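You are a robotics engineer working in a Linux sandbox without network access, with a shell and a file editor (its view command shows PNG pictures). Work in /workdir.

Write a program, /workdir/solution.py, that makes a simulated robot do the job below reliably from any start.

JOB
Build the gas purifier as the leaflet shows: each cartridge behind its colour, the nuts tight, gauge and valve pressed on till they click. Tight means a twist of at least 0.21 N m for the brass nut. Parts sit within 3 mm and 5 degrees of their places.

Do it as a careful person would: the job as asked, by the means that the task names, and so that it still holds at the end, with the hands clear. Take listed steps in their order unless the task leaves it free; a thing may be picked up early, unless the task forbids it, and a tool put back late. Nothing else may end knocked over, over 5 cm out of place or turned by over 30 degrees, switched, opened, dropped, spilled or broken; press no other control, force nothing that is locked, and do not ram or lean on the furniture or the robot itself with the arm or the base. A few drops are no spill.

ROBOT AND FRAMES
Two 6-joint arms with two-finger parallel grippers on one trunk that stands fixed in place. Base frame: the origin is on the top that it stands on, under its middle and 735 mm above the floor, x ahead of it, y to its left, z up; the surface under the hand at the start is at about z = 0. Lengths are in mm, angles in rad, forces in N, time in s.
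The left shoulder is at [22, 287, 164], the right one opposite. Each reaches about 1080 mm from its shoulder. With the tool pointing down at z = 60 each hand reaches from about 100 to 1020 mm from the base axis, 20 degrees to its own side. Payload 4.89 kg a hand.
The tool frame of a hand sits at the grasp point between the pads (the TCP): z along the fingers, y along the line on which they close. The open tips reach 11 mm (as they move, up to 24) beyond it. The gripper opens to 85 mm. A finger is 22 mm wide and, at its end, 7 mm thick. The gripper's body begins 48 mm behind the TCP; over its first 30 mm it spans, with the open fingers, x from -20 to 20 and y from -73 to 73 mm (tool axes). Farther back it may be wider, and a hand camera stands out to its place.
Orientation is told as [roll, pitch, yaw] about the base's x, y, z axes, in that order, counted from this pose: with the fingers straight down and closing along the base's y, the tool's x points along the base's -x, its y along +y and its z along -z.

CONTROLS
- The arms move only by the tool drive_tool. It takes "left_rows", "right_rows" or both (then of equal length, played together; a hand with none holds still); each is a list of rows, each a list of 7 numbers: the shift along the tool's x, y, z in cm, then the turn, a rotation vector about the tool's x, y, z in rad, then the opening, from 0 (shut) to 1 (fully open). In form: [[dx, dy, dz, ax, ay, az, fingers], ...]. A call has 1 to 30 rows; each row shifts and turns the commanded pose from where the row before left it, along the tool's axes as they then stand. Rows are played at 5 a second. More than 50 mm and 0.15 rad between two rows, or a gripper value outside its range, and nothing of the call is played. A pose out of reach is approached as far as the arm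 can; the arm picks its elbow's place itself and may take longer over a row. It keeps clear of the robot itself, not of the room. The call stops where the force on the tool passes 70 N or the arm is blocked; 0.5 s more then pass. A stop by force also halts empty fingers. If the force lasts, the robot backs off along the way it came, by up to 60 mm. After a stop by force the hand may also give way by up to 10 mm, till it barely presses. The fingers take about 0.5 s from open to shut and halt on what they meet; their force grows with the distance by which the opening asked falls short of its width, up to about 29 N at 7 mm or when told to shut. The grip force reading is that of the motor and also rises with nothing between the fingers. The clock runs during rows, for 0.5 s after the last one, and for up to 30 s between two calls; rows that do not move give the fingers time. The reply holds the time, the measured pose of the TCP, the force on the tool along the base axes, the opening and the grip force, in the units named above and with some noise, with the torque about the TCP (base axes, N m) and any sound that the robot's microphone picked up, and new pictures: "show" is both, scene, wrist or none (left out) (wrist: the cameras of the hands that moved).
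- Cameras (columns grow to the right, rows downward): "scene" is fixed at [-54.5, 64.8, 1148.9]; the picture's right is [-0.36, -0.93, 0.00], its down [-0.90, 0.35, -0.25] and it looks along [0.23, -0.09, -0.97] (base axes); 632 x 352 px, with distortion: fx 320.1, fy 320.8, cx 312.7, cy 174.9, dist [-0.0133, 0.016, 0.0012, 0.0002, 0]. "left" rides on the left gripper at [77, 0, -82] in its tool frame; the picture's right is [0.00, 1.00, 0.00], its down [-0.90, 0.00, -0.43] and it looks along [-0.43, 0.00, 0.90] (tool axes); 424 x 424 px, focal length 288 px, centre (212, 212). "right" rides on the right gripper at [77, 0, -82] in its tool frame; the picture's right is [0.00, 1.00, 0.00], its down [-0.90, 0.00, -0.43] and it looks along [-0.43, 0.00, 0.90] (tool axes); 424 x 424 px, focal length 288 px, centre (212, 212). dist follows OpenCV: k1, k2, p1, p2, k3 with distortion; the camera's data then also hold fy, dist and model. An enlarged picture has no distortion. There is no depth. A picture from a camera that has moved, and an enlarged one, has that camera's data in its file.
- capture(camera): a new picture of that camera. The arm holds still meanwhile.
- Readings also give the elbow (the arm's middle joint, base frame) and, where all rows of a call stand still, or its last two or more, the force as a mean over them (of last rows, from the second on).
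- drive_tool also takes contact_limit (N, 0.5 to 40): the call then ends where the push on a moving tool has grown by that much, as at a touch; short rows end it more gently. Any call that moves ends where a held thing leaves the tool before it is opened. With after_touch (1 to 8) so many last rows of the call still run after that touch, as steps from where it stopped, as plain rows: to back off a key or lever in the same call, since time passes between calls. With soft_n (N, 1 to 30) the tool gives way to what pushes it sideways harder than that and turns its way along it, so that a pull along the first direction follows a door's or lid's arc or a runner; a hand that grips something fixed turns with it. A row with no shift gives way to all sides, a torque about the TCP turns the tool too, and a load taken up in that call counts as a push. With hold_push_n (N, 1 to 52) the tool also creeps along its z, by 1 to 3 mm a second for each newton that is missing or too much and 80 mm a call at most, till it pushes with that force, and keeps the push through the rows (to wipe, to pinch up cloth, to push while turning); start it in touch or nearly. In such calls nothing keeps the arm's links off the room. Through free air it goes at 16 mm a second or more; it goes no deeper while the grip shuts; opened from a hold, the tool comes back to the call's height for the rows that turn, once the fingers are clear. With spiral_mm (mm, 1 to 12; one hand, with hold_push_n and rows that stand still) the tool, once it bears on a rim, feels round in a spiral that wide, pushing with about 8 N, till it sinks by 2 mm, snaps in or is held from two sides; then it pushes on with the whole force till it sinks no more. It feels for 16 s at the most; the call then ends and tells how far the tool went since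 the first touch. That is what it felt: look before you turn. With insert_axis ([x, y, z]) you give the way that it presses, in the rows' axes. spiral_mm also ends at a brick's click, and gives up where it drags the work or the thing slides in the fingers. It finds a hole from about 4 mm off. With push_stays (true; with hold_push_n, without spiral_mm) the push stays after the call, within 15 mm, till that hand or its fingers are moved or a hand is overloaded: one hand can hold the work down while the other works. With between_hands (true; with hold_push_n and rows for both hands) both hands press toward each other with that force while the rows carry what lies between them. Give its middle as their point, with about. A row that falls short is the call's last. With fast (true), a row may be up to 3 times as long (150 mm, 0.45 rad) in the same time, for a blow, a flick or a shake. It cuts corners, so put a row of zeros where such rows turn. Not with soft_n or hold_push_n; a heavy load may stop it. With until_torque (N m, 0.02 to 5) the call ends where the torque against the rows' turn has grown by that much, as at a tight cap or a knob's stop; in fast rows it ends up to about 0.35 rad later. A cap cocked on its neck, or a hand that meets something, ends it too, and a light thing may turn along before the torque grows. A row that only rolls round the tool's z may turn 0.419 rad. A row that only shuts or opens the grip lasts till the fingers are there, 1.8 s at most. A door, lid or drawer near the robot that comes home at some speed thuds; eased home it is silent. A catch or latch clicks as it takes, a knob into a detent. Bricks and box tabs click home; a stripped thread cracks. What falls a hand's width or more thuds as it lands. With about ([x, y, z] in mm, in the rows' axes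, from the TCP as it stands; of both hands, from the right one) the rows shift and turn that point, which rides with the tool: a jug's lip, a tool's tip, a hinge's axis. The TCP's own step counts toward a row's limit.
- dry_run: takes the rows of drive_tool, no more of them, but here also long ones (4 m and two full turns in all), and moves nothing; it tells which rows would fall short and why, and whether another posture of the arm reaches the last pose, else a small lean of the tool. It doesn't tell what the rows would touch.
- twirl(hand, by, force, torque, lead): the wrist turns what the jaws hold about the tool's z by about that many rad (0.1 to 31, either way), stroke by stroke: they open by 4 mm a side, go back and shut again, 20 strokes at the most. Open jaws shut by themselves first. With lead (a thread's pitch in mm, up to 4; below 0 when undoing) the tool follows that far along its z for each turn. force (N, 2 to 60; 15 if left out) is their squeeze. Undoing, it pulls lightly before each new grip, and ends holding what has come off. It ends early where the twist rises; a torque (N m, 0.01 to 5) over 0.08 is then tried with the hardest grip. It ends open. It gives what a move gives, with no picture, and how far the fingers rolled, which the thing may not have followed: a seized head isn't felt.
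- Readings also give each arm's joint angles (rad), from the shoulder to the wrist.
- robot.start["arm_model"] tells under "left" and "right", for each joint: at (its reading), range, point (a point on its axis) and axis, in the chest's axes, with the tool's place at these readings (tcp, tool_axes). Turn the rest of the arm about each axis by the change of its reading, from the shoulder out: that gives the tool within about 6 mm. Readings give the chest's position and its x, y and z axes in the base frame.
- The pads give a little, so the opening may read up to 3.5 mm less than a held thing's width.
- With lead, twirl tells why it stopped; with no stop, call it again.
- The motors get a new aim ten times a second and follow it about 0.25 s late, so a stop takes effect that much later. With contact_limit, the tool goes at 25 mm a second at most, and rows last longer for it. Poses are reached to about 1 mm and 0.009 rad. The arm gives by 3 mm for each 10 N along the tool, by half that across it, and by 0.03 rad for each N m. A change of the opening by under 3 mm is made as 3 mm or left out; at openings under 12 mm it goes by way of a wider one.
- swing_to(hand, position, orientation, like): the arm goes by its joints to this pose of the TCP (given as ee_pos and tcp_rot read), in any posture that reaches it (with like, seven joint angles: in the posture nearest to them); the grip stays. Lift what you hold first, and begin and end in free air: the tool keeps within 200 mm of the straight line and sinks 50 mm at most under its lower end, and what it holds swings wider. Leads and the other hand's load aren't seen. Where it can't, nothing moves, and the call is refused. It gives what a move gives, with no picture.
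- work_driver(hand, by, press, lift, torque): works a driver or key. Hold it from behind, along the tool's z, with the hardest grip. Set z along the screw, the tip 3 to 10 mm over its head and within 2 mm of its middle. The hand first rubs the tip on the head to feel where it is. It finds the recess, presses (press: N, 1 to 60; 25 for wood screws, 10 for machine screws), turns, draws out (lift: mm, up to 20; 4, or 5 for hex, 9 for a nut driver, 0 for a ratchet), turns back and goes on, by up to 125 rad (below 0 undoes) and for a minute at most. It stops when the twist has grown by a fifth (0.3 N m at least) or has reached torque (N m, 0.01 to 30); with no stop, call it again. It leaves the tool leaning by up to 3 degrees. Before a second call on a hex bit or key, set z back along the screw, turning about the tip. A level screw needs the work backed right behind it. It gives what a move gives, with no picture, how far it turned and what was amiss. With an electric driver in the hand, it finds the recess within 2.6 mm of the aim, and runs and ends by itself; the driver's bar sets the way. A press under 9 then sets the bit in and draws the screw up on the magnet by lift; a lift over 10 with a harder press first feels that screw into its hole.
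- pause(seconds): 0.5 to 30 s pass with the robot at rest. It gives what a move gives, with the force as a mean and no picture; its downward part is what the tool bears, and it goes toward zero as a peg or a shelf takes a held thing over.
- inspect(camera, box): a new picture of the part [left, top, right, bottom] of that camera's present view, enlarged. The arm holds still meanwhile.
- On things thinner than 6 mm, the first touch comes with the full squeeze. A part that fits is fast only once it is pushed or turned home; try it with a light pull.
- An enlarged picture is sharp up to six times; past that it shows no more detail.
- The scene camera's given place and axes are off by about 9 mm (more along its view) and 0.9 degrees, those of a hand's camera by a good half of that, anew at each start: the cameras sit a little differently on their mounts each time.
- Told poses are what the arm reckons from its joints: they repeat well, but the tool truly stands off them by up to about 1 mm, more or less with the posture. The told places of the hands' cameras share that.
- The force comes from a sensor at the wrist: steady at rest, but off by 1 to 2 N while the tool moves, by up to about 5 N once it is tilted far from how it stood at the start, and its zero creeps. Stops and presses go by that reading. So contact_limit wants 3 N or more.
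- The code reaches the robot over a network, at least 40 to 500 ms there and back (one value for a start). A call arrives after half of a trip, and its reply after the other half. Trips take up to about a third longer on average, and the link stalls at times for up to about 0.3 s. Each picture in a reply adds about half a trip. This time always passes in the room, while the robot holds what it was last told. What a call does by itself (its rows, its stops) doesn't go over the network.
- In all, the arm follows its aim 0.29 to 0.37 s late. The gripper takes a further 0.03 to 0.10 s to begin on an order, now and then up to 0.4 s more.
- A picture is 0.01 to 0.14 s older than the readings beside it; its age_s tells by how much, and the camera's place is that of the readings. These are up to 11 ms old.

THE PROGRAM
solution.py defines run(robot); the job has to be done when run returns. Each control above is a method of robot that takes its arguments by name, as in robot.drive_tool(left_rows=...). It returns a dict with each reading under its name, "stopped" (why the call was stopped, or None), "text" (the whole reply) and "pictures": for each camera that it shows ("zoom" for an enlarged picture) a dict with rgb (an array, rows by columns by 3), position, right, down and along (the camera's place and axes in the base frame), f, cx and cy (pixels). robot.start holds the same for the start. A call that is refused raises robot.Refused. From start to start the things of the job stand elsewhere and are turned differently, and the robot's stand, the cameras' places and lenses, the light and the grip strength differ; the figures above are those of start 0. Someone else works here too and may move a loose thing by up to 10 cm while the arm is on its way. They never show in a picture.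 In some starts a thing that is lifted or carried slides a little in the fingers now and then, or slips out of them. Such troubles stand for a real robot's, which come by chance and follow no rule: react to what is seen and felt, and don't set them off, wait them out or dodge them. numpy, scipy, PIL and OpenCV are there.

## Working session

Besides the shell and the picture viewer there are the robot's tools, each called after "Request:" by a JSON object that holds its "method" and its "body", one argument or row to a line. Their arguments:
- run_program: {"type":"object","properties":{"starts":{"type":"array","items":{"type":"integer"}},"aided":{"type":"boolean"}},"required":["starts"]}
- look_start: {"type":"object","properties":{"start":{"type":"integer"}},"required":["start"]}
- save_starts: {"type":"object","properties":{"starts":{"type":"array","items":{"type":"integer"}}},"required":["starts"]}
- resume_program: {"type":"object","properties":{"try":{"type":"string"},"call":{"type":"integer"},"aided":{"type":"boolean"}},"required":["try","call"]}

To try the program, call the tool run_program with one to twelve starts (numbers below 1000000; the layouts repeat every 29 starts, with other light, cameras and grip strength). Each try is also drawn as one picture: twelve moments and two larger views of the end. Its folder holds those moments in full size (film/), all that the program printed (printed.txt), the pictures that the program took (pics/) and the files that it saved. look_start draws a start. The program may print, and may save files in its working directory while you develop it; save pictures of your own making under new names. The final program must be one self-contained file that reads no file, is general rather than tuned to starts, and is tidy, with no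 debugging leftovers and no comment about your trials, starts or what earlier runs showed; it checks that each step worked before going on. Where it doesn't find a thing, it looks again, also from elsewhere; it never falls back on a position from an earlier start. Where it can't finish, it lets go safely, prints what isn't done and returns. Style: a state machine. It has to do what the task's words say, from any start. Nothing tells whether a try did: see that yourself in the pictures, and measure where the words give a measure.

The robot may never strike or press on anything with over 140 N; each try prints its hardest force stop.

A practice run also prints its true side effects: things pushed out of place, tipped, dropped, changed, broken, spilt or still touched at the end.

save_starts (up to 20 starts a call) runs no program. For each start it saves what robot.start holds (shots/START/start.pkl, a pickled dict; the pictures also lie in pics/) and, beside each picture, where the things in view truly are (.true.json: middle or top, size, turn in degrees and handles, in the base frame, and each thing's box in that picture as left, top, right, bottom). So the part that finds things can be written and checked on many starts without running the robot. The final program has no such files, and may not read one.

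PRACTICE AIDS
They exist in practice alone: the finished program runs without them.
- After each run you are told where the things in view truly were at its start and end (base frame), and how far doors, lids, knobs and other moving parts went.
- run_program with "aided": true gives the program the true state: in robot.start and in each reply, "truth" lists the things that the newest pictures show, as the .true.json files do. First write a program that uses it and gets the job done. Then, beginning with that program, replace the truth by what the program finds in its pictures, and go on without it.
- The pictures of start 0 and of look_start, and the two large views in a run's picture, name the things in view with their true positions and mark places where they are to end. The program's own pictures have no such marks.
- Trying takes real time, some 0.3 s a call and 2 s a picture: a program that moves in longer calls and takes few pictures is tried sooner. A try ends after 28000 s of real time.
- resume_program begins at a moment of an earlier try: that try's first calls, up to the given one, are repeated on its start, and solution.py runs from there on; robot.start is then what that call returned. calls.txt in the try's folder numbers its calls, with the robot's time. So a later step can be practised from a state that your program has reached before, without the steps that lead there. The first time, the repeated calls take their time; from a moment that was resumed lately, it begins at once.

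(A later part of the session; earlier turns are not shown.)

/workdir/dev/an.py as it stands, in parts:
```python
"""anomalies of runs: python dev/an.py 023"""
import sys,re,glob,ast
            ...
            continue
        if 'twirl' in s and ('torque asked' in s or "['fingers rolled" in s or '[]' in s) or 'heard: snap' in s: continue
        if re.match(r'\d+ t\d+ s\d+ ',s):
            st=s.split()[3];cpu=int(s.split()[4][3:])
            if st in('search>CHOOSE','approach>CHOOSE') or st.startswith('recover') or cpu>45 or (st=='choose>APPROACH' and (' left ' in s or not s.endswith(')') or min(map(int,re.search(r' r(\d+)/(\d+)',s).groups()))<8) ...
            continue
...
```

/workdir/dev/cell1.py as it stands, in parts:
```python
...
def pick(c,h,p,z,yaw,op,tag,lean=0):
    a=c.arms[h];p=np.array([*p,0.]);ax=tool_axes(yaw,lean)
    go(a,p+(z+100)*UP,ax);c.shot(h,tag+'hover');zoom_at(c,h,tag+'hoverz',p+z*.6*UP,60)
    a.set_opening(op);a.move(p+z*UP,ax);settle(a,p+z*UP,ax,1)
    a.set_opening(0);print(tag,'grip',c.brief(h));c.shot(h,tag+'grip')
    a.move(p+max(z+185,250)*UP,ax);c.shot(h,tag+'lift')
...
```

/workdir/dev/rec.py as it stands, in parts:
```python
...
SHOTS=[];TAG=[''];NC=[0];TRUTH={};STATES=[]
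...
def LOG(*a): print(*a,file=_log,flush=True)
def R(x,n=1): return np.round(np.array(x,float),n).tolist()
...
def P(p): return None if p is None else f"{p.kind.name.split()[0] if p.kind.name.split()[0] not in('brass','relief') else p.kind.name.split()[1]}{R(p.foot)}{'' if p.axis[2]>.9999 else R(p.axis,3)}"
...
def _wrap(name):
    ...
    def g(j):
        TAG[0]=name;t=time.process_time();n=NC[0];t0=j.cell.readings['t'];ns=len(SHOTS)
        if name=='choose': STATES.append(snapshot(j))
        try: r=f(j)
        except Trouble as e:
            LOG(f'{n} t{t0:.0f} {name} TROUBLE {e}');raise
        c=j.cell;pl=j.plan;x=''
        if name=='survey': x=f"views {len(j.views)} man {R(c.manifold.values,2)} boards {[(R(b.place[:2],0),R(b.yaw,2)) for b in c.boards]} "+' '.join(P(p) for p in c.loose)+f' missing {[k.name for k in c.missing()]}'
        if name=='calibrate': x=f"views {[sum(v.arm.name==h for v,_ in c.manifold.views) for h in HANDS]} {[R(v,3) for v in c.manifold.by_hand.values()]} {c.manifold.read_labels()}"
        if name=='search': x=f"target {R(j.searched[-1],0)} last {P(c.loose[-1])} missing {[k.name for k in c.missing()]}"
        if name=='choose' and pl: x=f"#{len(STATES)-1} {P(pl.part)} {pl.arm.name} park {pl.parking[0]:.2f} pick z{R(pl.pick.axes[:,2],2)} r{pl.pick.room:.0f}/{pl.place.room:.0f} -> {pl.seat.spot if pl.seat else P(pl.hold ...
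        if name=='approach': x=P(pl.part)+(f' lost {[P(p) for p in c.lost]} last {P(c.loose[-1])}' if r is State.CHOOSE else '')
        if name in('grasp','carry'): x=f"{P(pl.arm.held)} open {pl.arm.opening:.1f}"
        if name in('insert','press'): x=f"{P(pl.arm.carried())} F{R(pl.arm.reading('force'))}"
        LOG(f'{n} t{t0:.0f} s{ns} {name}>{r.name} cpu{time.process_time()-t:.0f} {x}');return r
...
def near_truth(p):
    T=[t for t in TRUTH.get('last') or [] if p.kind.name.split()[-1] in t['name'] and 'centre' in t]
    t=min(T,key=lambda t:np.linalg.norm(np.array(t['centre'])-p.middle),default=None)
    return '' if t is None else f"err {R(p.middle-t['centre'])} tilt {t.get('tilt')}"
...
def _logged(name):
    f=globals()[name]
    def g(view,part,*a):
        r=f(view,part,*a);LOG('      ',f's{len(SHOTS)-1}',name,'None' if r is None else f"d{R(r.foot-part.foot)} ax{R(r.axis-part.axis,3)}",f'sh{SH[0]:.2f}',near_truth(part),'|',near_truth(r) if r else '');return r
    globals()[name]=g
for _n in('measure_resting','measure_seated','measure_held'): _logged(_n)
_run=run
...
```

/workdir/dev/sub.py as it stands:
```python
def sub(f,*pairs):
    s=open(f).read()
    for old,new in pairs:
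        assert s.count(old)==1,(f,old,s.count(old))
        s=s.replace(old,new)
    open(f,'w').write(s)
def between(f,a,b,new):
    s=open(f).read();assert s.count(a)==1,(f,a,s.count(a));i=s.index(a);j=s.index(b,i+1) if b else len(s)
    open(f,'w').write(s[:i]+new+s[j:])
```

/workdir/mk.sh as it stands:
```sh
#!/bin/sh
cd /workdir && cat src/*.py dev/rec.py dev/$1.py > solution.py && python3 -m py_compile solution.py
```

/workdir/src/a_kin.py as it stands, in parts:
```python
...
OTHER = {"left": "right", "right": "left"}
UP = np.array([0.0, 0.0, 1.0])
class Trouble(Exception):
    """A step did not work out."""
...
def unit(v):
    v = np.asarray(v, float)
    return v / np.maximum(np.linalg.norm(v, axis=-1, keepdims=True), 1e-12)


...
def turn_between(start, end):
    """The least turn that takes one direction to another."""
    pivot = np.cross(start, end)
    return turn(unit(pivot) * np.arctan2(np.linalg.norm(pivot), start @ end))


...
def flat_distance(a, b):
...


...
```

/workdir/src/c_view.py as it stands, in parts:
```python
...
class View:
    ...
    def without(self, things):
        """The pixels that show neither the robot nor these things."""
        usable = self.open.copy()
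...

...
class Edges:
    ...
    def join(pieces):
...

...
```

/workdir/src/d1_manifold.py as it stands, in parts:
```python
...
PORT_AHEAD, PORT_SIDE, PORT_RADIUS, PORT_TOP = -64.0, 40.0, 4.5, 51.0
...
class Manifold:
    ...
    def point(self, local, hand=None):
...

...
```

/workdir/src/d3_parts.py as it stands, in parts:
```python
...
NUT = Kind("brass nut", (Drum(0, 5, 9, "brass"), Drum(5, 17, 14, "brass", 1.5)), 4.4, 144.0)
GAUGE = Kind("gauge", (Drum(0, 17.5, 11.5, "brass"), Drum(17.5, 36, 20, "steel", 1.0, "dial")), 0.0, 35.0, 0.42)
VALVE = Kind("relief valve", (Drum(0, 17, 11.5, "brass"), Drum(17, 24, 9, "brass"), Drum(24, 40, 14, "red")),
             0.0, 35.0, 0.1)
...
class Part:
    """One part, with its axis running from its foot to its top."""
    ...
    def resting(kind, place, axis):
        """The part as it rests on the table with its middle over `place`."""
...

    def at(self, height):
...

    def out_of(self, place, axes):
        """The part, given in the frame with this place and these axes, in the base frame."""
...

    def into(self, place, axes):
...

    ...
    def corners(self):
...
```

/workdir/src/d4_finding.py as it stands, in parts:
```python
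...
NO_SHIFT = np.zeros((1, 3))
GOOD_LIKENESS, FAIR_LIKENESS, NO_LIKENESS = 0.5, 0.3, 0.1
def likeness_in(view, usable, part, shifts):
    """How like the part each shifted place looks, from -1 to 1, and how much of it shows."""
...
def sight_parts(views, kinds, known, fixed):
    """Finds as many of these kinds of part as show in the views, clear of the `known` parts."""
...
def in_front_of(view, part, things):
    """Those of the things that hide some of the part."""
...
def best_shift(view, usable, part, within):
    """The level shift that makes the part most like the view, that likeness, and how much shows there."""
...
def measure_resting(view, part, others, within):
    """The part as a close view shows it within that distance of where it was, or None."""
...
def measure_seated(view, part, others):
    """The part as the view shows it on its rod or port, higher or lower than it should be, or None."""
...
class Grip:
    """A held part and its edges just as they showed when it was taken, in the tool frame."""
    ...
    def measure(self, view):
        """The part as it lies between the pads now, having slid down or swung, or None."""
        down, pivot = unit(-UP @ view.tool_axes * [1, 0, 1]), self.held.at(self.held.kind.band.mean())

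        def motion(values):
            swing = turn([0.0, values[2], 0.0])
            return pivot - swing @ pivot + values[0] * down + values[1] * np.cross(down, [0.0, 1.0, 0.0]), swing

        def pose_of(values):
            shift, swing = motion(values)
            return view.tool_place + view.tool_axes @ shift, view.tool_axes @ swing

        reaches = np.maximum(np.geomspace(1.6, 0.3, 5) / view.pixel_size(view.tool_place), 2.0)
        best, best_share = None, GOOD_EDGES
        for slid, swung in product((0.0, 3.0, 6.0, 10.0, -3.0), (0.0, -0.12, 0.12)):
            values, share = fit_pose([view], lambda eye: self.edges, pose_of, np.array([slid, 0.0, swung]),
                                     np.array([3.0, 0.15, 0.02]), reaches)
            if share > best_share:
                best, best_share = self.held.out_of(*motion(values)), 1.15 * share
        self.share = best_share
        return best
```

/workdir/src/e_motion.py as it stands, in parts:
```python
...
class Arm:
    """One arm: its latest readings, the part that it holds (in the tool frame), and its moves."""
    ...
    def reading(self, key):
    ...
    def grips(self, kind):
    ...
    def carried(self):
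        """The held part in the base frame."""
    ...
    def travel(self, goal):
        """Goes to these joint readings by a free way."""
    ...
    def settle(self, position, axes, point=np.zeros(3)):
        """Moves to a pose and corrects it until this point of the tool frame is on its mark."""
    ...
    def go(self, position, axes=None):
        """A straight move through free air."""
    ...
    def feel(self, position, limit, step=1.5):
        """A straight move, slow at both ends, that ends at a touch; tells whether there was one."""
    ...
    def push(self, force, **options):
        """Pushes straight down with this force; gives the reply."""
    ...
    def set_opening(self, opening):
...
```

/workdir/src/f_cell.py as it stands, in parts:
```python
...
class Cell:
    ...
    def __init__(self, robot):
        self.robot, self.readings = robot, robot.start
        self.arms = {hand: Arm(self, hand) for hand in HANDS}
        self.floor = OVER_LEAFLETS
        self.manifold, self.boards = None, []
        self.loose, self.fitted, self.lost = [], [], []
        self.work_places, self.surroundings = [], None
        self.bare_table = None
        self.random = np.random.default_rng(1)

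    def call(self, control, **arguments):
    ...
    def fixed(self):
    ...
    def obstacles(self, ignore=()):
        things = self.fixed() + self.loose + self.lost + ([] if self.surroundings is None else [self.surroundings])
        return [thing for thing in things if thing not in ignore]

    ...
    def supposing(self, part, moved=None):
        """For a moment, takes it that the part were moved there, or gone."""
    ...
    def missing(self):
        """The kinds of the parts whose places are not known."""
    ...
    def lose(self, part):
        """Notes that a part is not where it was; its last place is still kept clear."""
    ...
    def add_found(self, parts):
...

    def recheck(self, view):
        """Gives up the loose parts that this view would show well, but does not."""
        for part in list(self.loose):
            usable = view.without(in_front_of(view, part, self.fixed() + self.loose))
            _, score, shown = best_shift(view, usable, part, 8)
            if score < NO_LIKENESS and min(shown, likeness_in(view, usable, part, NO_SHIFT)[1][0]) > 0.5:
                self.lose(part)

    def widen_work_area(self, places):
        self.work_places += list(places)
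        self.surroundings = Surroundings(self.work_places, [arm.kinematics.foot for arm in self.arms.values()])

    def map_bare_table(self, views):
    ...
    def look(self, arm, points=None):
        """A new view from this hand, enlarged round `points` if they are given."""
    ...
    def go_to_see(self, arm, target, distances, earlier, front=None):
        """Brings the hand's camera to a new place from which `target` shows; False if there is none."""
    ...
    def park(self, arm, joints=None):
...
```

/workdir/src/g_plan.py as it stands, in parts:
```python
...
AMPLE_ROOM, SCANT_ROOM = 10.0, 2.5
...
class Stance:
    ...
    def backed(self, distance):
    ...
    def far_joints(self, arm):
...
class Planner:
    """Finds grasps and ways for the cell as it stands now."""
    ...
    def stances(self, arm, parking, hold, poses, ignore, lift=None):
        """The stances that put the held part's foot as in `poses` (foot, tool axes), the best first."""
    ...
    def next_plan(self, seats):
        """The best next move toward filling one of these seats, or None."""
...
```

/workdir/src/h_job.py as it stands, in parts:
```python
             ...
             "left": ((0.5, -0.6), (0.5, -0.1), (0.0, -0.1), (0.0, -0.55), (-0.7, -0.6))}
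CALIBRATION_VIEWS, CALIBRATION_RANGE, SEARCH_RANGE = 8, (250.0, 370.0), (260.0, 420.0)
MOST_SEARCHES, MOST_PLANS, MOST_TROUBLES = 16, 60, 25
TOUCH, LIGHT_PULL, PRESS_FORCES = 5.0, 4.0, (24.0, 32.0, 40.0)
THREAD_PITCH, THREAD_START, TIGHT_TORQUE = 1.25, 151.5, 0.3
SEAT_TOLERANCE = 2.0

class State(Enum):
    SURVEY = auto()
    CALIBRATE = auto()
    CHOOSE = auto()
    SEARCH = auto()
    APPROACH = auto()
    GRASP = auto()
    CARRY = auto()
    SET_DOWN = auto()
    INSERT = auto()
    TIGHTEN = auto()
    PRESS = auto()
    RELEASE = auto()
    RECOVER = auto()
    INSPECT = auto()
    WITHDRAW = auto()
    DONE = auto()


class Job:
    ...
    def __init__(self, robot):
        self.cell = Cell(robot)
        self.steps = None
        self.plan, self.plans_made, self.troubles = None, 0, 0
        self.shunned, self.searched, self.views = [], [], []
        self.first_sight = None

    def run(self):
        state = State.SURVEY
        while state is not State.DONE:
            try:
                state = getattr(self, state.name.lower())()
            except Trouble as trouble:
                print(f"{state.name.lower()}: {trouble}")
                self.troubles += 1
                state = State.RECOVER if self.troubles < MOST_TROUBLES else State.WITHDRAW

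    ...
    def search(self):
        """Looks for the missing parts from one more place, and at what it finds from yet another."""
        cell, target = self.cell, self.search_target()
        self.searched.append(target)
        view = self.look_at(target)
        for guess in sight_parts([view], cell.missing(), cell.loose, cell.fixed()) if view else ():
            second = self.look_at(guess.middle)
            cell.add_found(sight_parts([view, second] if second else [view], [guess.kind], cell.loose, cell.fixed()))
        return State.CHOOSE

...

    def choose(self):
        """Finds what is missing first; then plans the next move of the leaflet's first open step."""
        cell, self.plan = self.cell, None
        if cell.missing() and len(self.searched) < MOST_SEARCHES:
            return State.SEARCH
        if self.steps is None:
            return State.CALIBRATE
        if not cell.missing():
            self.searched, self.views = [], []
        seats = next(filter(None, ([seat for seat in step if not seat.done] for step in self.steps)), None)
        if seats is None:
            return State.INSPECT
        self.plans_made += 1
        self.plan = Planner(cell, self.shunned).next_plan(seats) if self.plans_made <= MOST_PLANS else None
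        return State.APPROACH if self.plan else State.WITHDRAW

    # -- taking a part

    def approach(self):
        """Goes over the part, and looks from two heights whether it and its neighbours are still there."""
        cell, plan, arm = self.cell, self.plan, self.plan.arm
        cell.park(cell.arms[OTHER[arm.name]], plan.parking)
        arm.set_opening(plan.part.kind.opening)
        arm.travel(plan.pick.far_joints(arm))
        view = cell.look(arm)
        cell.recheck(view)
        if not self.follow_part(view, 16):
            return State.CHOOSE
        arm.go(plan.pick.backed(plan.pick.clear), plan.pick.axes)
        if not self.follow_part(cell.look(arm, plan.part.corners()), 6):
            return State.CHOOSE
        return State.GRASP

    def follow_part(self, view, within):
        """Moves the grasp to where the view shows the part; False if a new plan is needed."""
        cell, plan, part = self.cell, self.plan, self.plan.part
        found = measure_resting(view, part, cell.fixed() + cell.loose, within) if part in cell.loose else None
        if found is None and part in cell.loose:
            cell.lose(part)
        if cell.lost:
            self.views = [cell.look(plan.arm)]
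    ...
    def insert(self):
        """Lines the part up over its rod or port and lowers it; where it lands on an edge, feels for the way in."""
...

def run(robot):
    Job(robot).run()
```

View /workdir/v/a.png

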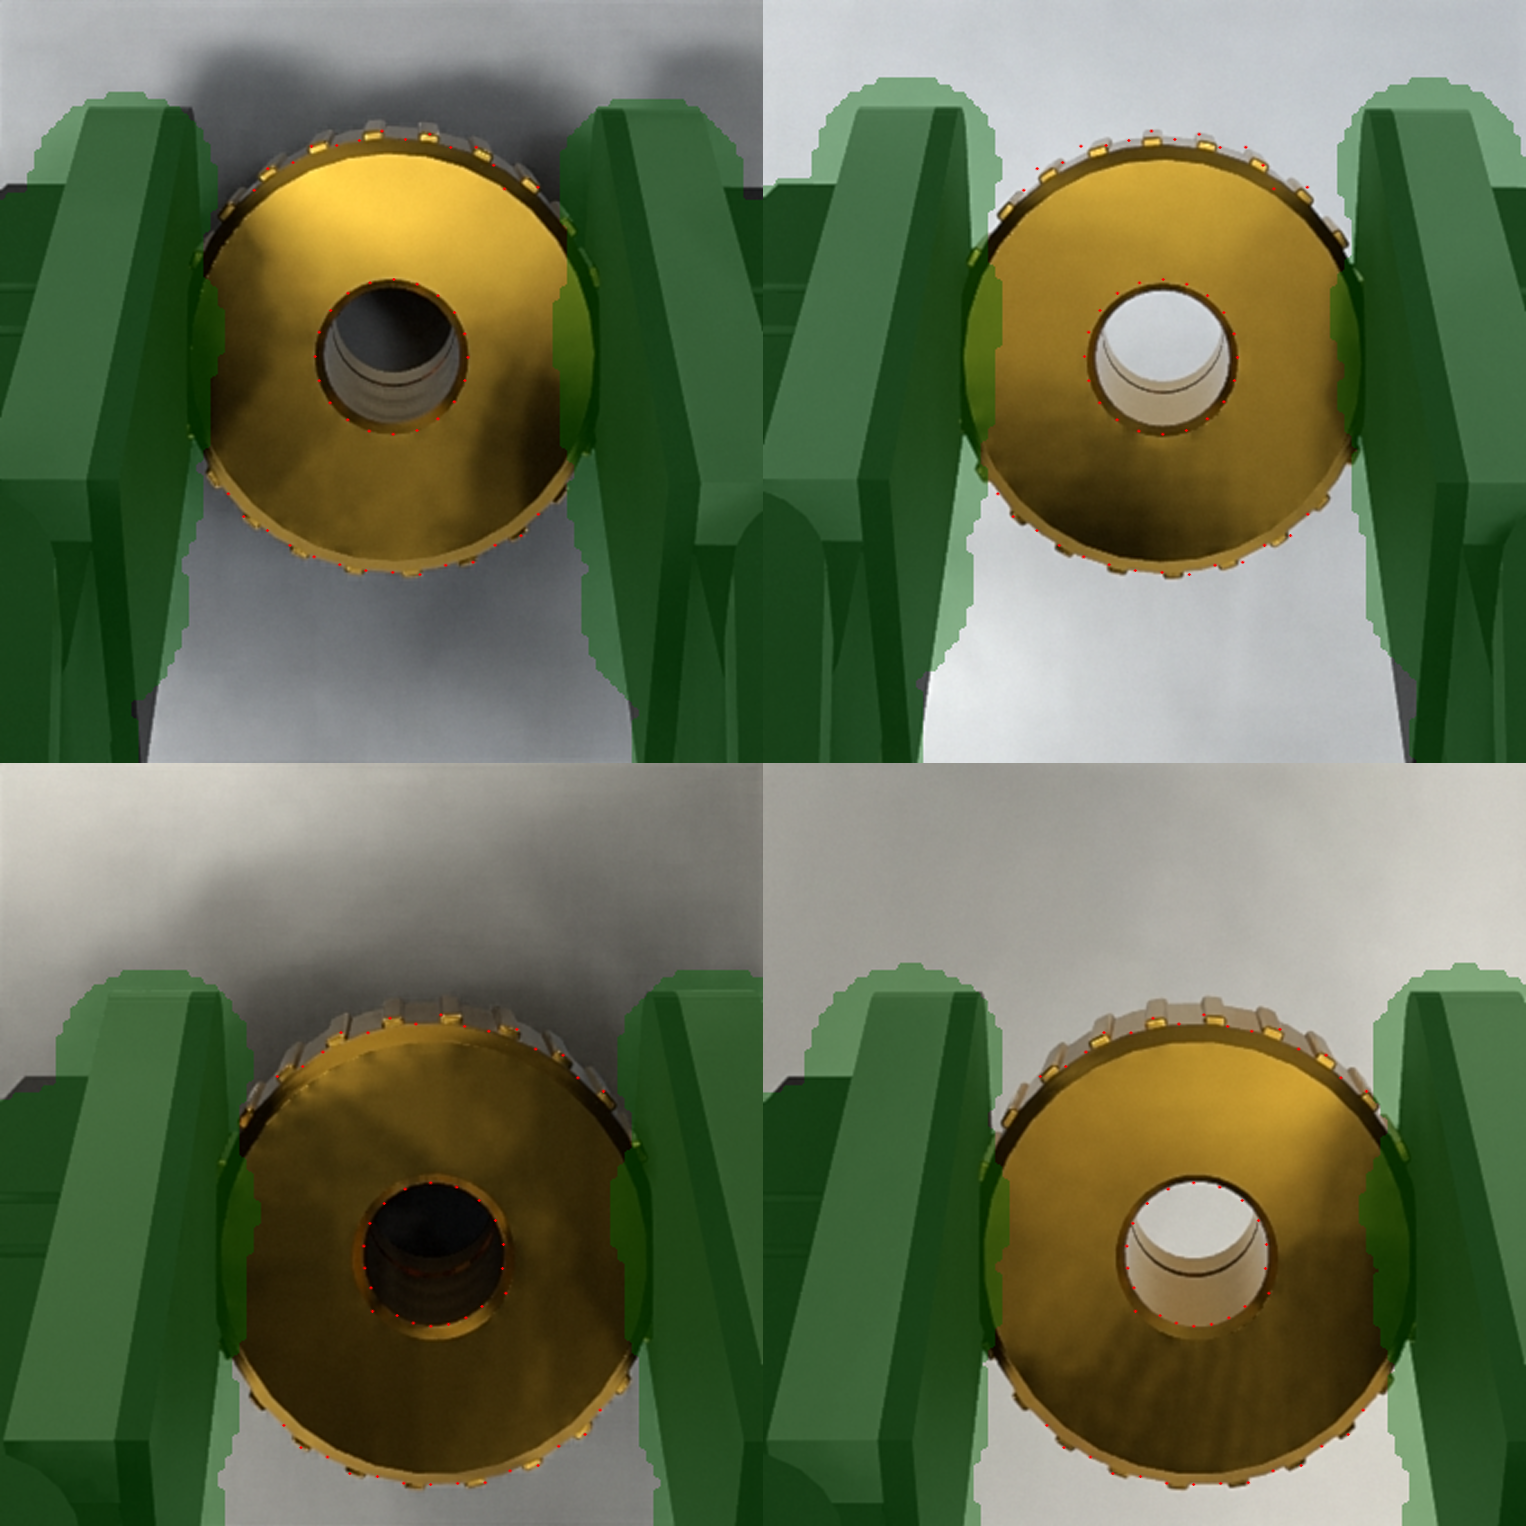

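```bash
cd /workdir && cat > /tmp/e.py <<'E'
import sys;sys.path.insert(0,'dev')
from sub import *
sub('src/d4_finding.py',("        self.share = best_share\n",""))
between('src/f_cell.py','    def recheck(','    def widen_work_area','''    def recheck(self, view):
        """Gives up the loose parts that this view would show well, but does not."""
        for part in list(self.loose):
            usable = view.without(in_front_of(view, part, self.fixed() + self.loose))
            _, score, shown = best_shift(view, usable, part, 8)
            if score < NO_LIKENESS and min(shown, likeness_in(view, usable, part, NO_SHIFT)[1][0]) > 0.5:
                self.lose(part)

    def sight_missing(self, views, kinds=None):
        return sight_parts(views, kinds or self.missing(), self.loose + self.look_alikes, self.fixed())

''')
sub('src/f_cell.py',("self.loose, self.fitted, self.lost = [], [], []","self.loose, self.fitted, self.lost, self.look_alikes = [], [], [], []"),
("self.fixed() + self.loose + self.lost + ([] if self.surroundings is None else [self.surroundings])\n        return [thing for thing in things if thing not in ignore]",
 "self.fixed() + self.loose + self.lost + self.look_alikes + [self.surroundings]\n        return [thing for thing in things if thing is not None and thing not in ignore]"))
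J='src/h_job.py'
sub(J,("    INSERT = auto()\n","    ALIGN = auto()\n    LOWER = auto()\n"),("    RECOVER = auto()\n    INSPECT = auto()\n","    VERIFY = auto()\n    RECOVER = auto()\n"),
("""        self.shunned, self.searched, self.views = [], [], []
        self.first_sight = None
""","""        self.shunned, self.searched, self.views = [], [], []
        self.searches_left = MOST_SEARCHES
        self.grip, self.fastened = None, False
"""),
("State.RECOVER if self.troubles < MOST_TROUBLES else","State.RECOVER if self.troubles < MOST_TROUBLES + 5 else"),
("""        self.searched.append(target)
""","""        self.searched.append(target)
        self.searches_left -= 1
"""),
("sight_parts([view], cell.missing(), cell.loose, cell.fixed()) if view","cell.sight_missing([view]) if view"),
("cell.add_found(sight_parts([view, second] if second else [view], [guess.kind], cell.loose, cell.fixed()))","cell.add_found(cell.sight_missing([view, second] if second else [view], [guess.kind]))"),
("SEAT_TOLERANCE = 2.0","SEAT_TOLERANCE, MOST_SWING = 2.5, 0.06"))
between(J,'    def choose(self)','def run(robot)','''    def choose(self):
        """Finds what is missing first; then plans the next move of the leaflet's first open step."""
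        cell, self.plan = self.cell, None
        if self.troubles >= MOST_TROUBLES or self.plans_made >= MOST_PLANS:
            return State.WITHDRAW
        if cell.missing() and self.searches_left > 0:
            return State.SEARCH
        if self.steps is None:
            return State.CALIBRATE
        if not cell.missing():
            self.searched, self.views, self.searches_left = [], [], MOST_SEARCHES
        seats = next(filter(None, ([seat for seat in step if not seat.done] for step in self.steps)), [])
        self.plan, self.plans_made = Planner(cell, self.shunned).next_plan(seats), self.plans_made + 1
        return State.APPROACH if self.plan else State.WITHDRAW

    # -- taking a part

    def approach(self):
        """Goes over the part, and looks from two heights whether it and its neighbours are still there."""
        cell, plan, arm = self.cell, self.plan, self.plan.arm
        cell.park(cell.arms[OTHER[arm.name]], plan.parking)
        arm.set_opening(plan.part.kind.opening)
        arm.travel(plan.pick.far_joints(arm))
        known, view = len(cell.loose), cell.look(arm)
        cell.recheck(view)
        if len(cell.loose) == known and self.follow_part(view, 16):
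            arm.go(plan.pick.backed(plan.pick.clear), plan.pick.axes)
            if self.follow_part(cell.look(arm, plan.part.corners()), 6):
                return State.GRASP
            arm.go(plan.pick.backed(plan.pick.far))
        if len(cell.loose) < known:
            self.views = [cell.look(arm)]
            cell.add_found(cell.sight_missing(self.views))
        return State.CHOOSE

    def follow_part(self, view, within):
        """Moves the grasp to where the view shows the part; False if a new plan is needed."""
        cell, plan, part = self.cell, self.plan, self.plan.part
        found = measure_resting(view, part, cell.fixed() + cell.loose, within)
        if found is None:
            self.shun(plan.pick)
            cell.lose(part)
            if sum(flat_distance(position, plan.pick.position) < 25 for _, position, _ in self.shunned) > 4:
                cell.look_alikes.append(part)
            return False
        axes = turn_between(part.axis * [1, 1, 0], found.axis * [1, 1, 0]) @ plan.pick.axes
        part.foot, part.axis = found.foot, found.axis
        picks = Planner(cell, []).stances(plan.arm, plan.parking, plan.hold, [(part.foot, axes)], [part])
        picks = [pick for pick in picks if pick.way @ plan.pick.way > 0.99]
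        if not picks or picks[0].room < min(plan.pick.room, AMPLE_ROOM) - 3:
            return False
        plan.pick = picks[0]
        return True

    def shun(self, stance):
        self.shunned.append((self.plan.arm.name, stance.position, stance.axes))

    def grasp(self):
        """Takes the part and lifts it."""
        plan = self.plan
        self.take(plan.part, plan.pick, plan.pick.position)
        self.cell.loose.remove(plan.part)
        plan.arm.go(plan.pick.backed(plan.pick.far))
        return State.CARRY

    def take(self, part, stance, position):
        """Comes down round the part, shuts the fingers, and notes how it shows between them."""
        arm, self.fastened = self.plan.arm, False
        arm.settle(position + stance.clear * stance.way, stance.axes)
        if arm.feel(position, TOUCH, 3.0) and np.linalg.norm(arm.position - position) > 2:
            self.shun(stance)
            raise Trouble(f"the hand met something on its way to the {part.kind.name}")
        arm.settle(position, stance.axes)
        hold = part.into(arm.position, arm.axes)
        arm.set_opening(0)
        if not arm.grips(part.kind):
            raise Trouble(f"the fingers did not shut on the {part.kind.name}")
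        arm.held = Part(hold.kind, hold.foot * [1, 0, 1], unit(hold.axis * [1, 0, 1]))
        self.grip = Grip(self.cell.look(arm, arm.carried().corners()), arm.held)

    def check_grip(self):
        """Looks whether the part has moved between the pads; False if that cannot be told."""
        arm = self.plan.arm
        seen = self.grip.measure(self.cell.look(arm, self.grip.held.out_of(arm.position, arm.axes).corners()))
        arm.held = seen or arm.held
        return seen is not None

    def carry(self):
        """Takes the part over its place. One that has shifted too much to be fitted is taken back."""
        plan, arm = self.plan, self.plan.arm
        arm.travel(plan.place.far_joints(arm))
        seen = self.check_grip()
        if plan.seat and not (seen and np.linalg.norm(arm.held.axis - plan.hold.axis) < MOST_SWING):
            raise Trouble(f"the {plan.part.kind.name} has shifted in the fingers")
        return State.ALIGN if plan.seat else State.SET_DOWN

    # -- putting a part in its place

    def set_down(self):
        """Lowers the part until the table bears it, and lets go."""
        arm, place, outcome = self.plan.arm, self.plan.place, self.plan.outcome
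        axes = turn_between(place.axes @ arm.held.axis, outcome.axis) @ place.axes
        position = outcome.foot - axes @ arm.held.foot
        arm.go(position + 20 * place.way, axes)
        if not arm.feel(position - 4 * UP, TOUCH):
            raise Trouble(f"the {outcome.kind.name} did not come to rest on the table")
        self.cell.loose.append(Part.resting(outcome.kind, arm.carried().middle, outcome.axis))
        self.let_go(place)
        return State.CHOOSE

    def let_go(self, stance):
        arm = self.plan.arm
        arm.held = None
        arm.set_opening(self.plan.part.kind.opening)
        self.draw_back(stance)

    def draw_back(self, stance):
        arm = self.plan.arm
        arm.go(arm.position + max((stance.backed(stance.far) - arm.position) @ stance.way, 0.0) * stance.way)

    def seat_point(self, height):
        return self.cell.manifold.point([*self.plan.seat.spot, height], self.plan.arm.name)

    def align(self):
        """Holds the part upright just over its rod or port."""
        plan, arm = self.plan, self.plan.arm
        axes = turn_between(plan.place.axes @ arm.held.axis, UP) @ plan.place.axes
        entry = self.seat_point(self.cell.manifold.pins[plan.seat.spot].top + 4)
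        arm.settle(entry - axes @ arm.held.foot, axes, arm.held.foot)
        return State.LOWER

    def lower(self):
        """Lowers the part until it bears; where that is on an edge, feels round for the way in."""
        arm, kind = self.plan.arm, self.plan.seat.kind
        deepest, highest = {NUT: (NUT.seat, THREAD_START + 1.8), GAUGE: (GAUGE.seat, PORT_TOP - 5),
                            VALVE: (VALVE.seat, PORT_TOP - 5)}.get(kind, (kind.seat, kind.seat + SEAT_TOLERANCE))
        for spiral in (3.0, 5.0, None):
            if not arm.feel(arm.position + (deepest - 5 - arm.carried().foot[2]) * UP, TOUCH):
                break
            self.check_grip()
            if arm.carried().foot[2] < highest:
                return {NUT: State.TIGHTEN, GAUGE: State.PRESS, VALVE: State.PRESS}.get(kind, State.RELEASE)
            if spiral:
                arm.push(9.0, spiral_mm=spiral, insert_axis=(-UP @ arm.axes).tolist())
                arm.go(arm.position + 2 * UP)
        raise Trouble(f"the {kind.name} does not go down on its place")

    def tighten(self):
        """Screws the nut down, setting the hand back on the rod's line between calls."""
        arm, hold = self.plan.arm, self.plan.hold
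        height, arm.held = arm.carried().foot[2], None
        for turns in (0.5, 2.5, 2.5, 1.5, 1.5, 1.5, 1.5):
            reply = self.cell.call("twirl", hand=arm.name, by=2 * np.pi * turns, lead=THREAD_PITCH,
                                   torque=TIGHT_TORQUE)
            arm.asked_opening = arm.opening
            self.fastened = "torque asked" in (reply["stopped"] or "")
            if self.fastened:
                return State.RELEASE
            height = max(height - abs(reply["fingers rolled"]) / (2 * np.pi) * THREAD_PITCH, NUT.seat + 1)
            arm.settle(self.seat_point(height + hold.foot[2]), turn_between(arm.axes[:, 2], -UP) @ arm.axes)
        raise Trouble("the nut does not come tight")

    def press(self):
        """Presses the gauge or valve on until it clicks, and tries it with a light pull."""
        arm = self.plan.arm
        for force in PRESS_FORCES:
            clicked = "snap" in arm.push(force)["text"]
            home = arm.carried().foot[2] < arm.held.kind.seat + SEAT_TOLERANCE
            self.fastened = (clicked or home) and self.holds_fast()
            if self.fastened:
                return State.RELEASE
        raise Trouble(f"the {arm.held.kind.name} does not click on")

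    def holds_fast(self):
        arm = self.plan.arm
        for _ in range(14):
            arm.go(arm.position + 1.0 * UP)
            if arm.reading("force")[2] < -LIGHT_PULL:
                return True
        return False

    def release(self):
        self.let_go(self.plan.place)
        return State.VERIFY

    def verify(self):
        """Checks in pictures that the part sits on its place. One that sits high or loose is taken again."""
        cell, plan, arm, kind = self.cell, self.plan, self.plan.arm, self.plan.seat.kind
        part, seen, self.views = Part(kind, self.seat_point(kind.seat), UP), None, []
        with cell.supposing(None, Part(kind, part.at(8.0), UP)):
            for again in range(3):
                if again and not cell.go_to_see(arm, part.at(kind.height), CLOSE_RANGE, self.views):
                    break
                self.views.append(cell.look(arm, part.corners()))
                seen = measure_seated(self.views[-1], part, cell.loose[:-1] + cell.boards) or seen
                if seen and abs(seen.foot[2] - part.foot[2]) < SEAT_TOLERANCE:
                    break
            if seen:
                arm.travel(plan.place.far_joints(arm))
        if seen is None:
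            cell.lose(Part.resting(kind, part.foot, UP))
            return State.CHOOSE
        rise = seen.foot[2] - part.foot[2]
        if rise < SEAT_TOLERANCE and (self.fastened or kind not in (NUT, GAUGE, VALVE)):
            plan.seat.done = True
            cell.fitted.append(part)
            self.searches_left += 2
            return State.CHOOSE
        self.troubles += 1
        if self.troubles >= MOST_TROUBLES:
            return State.WITHDRAW
        self.take(seen, plan.place, plan.place.position + rise * UP)
        return State.LOWER

    # -- setbacks and the end

    def recover(self):
        """Backs the hand away. A part still in it goes back where it was taken; any other is sought anew."""
        cell, plan = self.cell, self.plan
        if plan is None:
            return State.CHOOSE if cell.surroundings else State.SURVEY
        arm, kind = plan.arm, plan.part.kind
        gaps = [flat_distance(stance.position, arm.position) for stance in (plan.pick, plan.place)]
        stance = (plan.pick, plan.place)[int(np.argmin(gaps))] if min(gaps) < 60 else None
        taken = plan.part not in cell.loose and kind in cell.missing()
        on_seat = taken and plan.seat and gaps[1] < 25
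        if arm.held and arm.grips(kind):
            if stance:
                self.draw_back(stance)
            plan.hold = plan.part.into(plan.pick.position, plan.pick.axes)
            plan.place, plan.seat = plan.pick, None
            return State.CARRY
        if on_seat:
            return State.RELEASE
        if taken:
            cell.lose(Part.resting(kind, arm.position, UP))
        arm.held = None
        arm.set_opening(kind.opening)
        if stance:
            self.draw_back(stance)
        return State.CHOOSE

    def withdraw(self):
        """Leaves the hands empty and high over the work, and tells what is not done."""
        for arm in self.cell.arms.values():
            try:
                if arm.held:
                    arm.feel(arm.position - (arm.carried().corners()[:, 2].min() + 4) * UP, TOUCH)
                    kind, arm.held = arm.held.kind, None
                    arm.set_opening(kind.opening)
                self.cell.park(arm)
            except Trouble as trouble:
                print(trouble)
        left = ["all of it"] if self.steps is None else [seat.kind.name for step in self.steps for seat in step
                                                         if not seat.done]
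        print(f"Not done: {', '.join(left)}." if left else "The purifier is built.")
        return State.DONE


''')
sub(J,("CALIBRATION_VIEWS, CALIBRATION_RANGE, SEARCH_RANGE = 8, (250.0, 370.0), (260.0, 420.0)","CALIBRATION_VIEWS = 8\nCALIBRATION_RANGE, SEARCH_RANGE, CLOSE_RANGE = (250.0, 370.0), (260.0, 420.0), (190.0, 300.0)"))
sub('dev/rec.py',("for _n in('measure_resting','measure_seated','measure_held'): _logged(_n)","""for _n in('measure_resting','measure_seated'): _logged(_n)
_gm=Grip.measure
def _m(g,v):
    r=_gm(g,v);a,b=g.held.out_of(v.tool_place,v.tool_axes),r and r.out_of(v.tool_place,v.tool_axes)
    LOG('      ',f's{len(SHOTS)-1}','measure_held','None' if r is None else f"d{R(b.middle-a.middle)} ax{R(b.axis-a.axis,3)}",'sh1.0',near_truth(a),'|',near_truth(b) if r else '');return r
Grip.measure=_m
_feel=Arm.feel
def _f(a,*k):
    r=_feel(a,*k)
    if a.held: LOG('       feel',r,P(a.carried()),R(a.reading('force')))
    return r
Arm.feel=_f"""),("if name in('insert','press')","if name in('lower','press')"))
sub('dev/an.py',("if 'twirl' in s and","if s.startswith('feel True') or 'twirl' in s and"),("st in('search>CHOOSE','approach>CHOOSE')","st in('search>CHOOSE','approach>CHOOSE','verify>LOWER')"))
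E
python /tmp/e.py && ./mk.sh full
```

```text
(no output)
```

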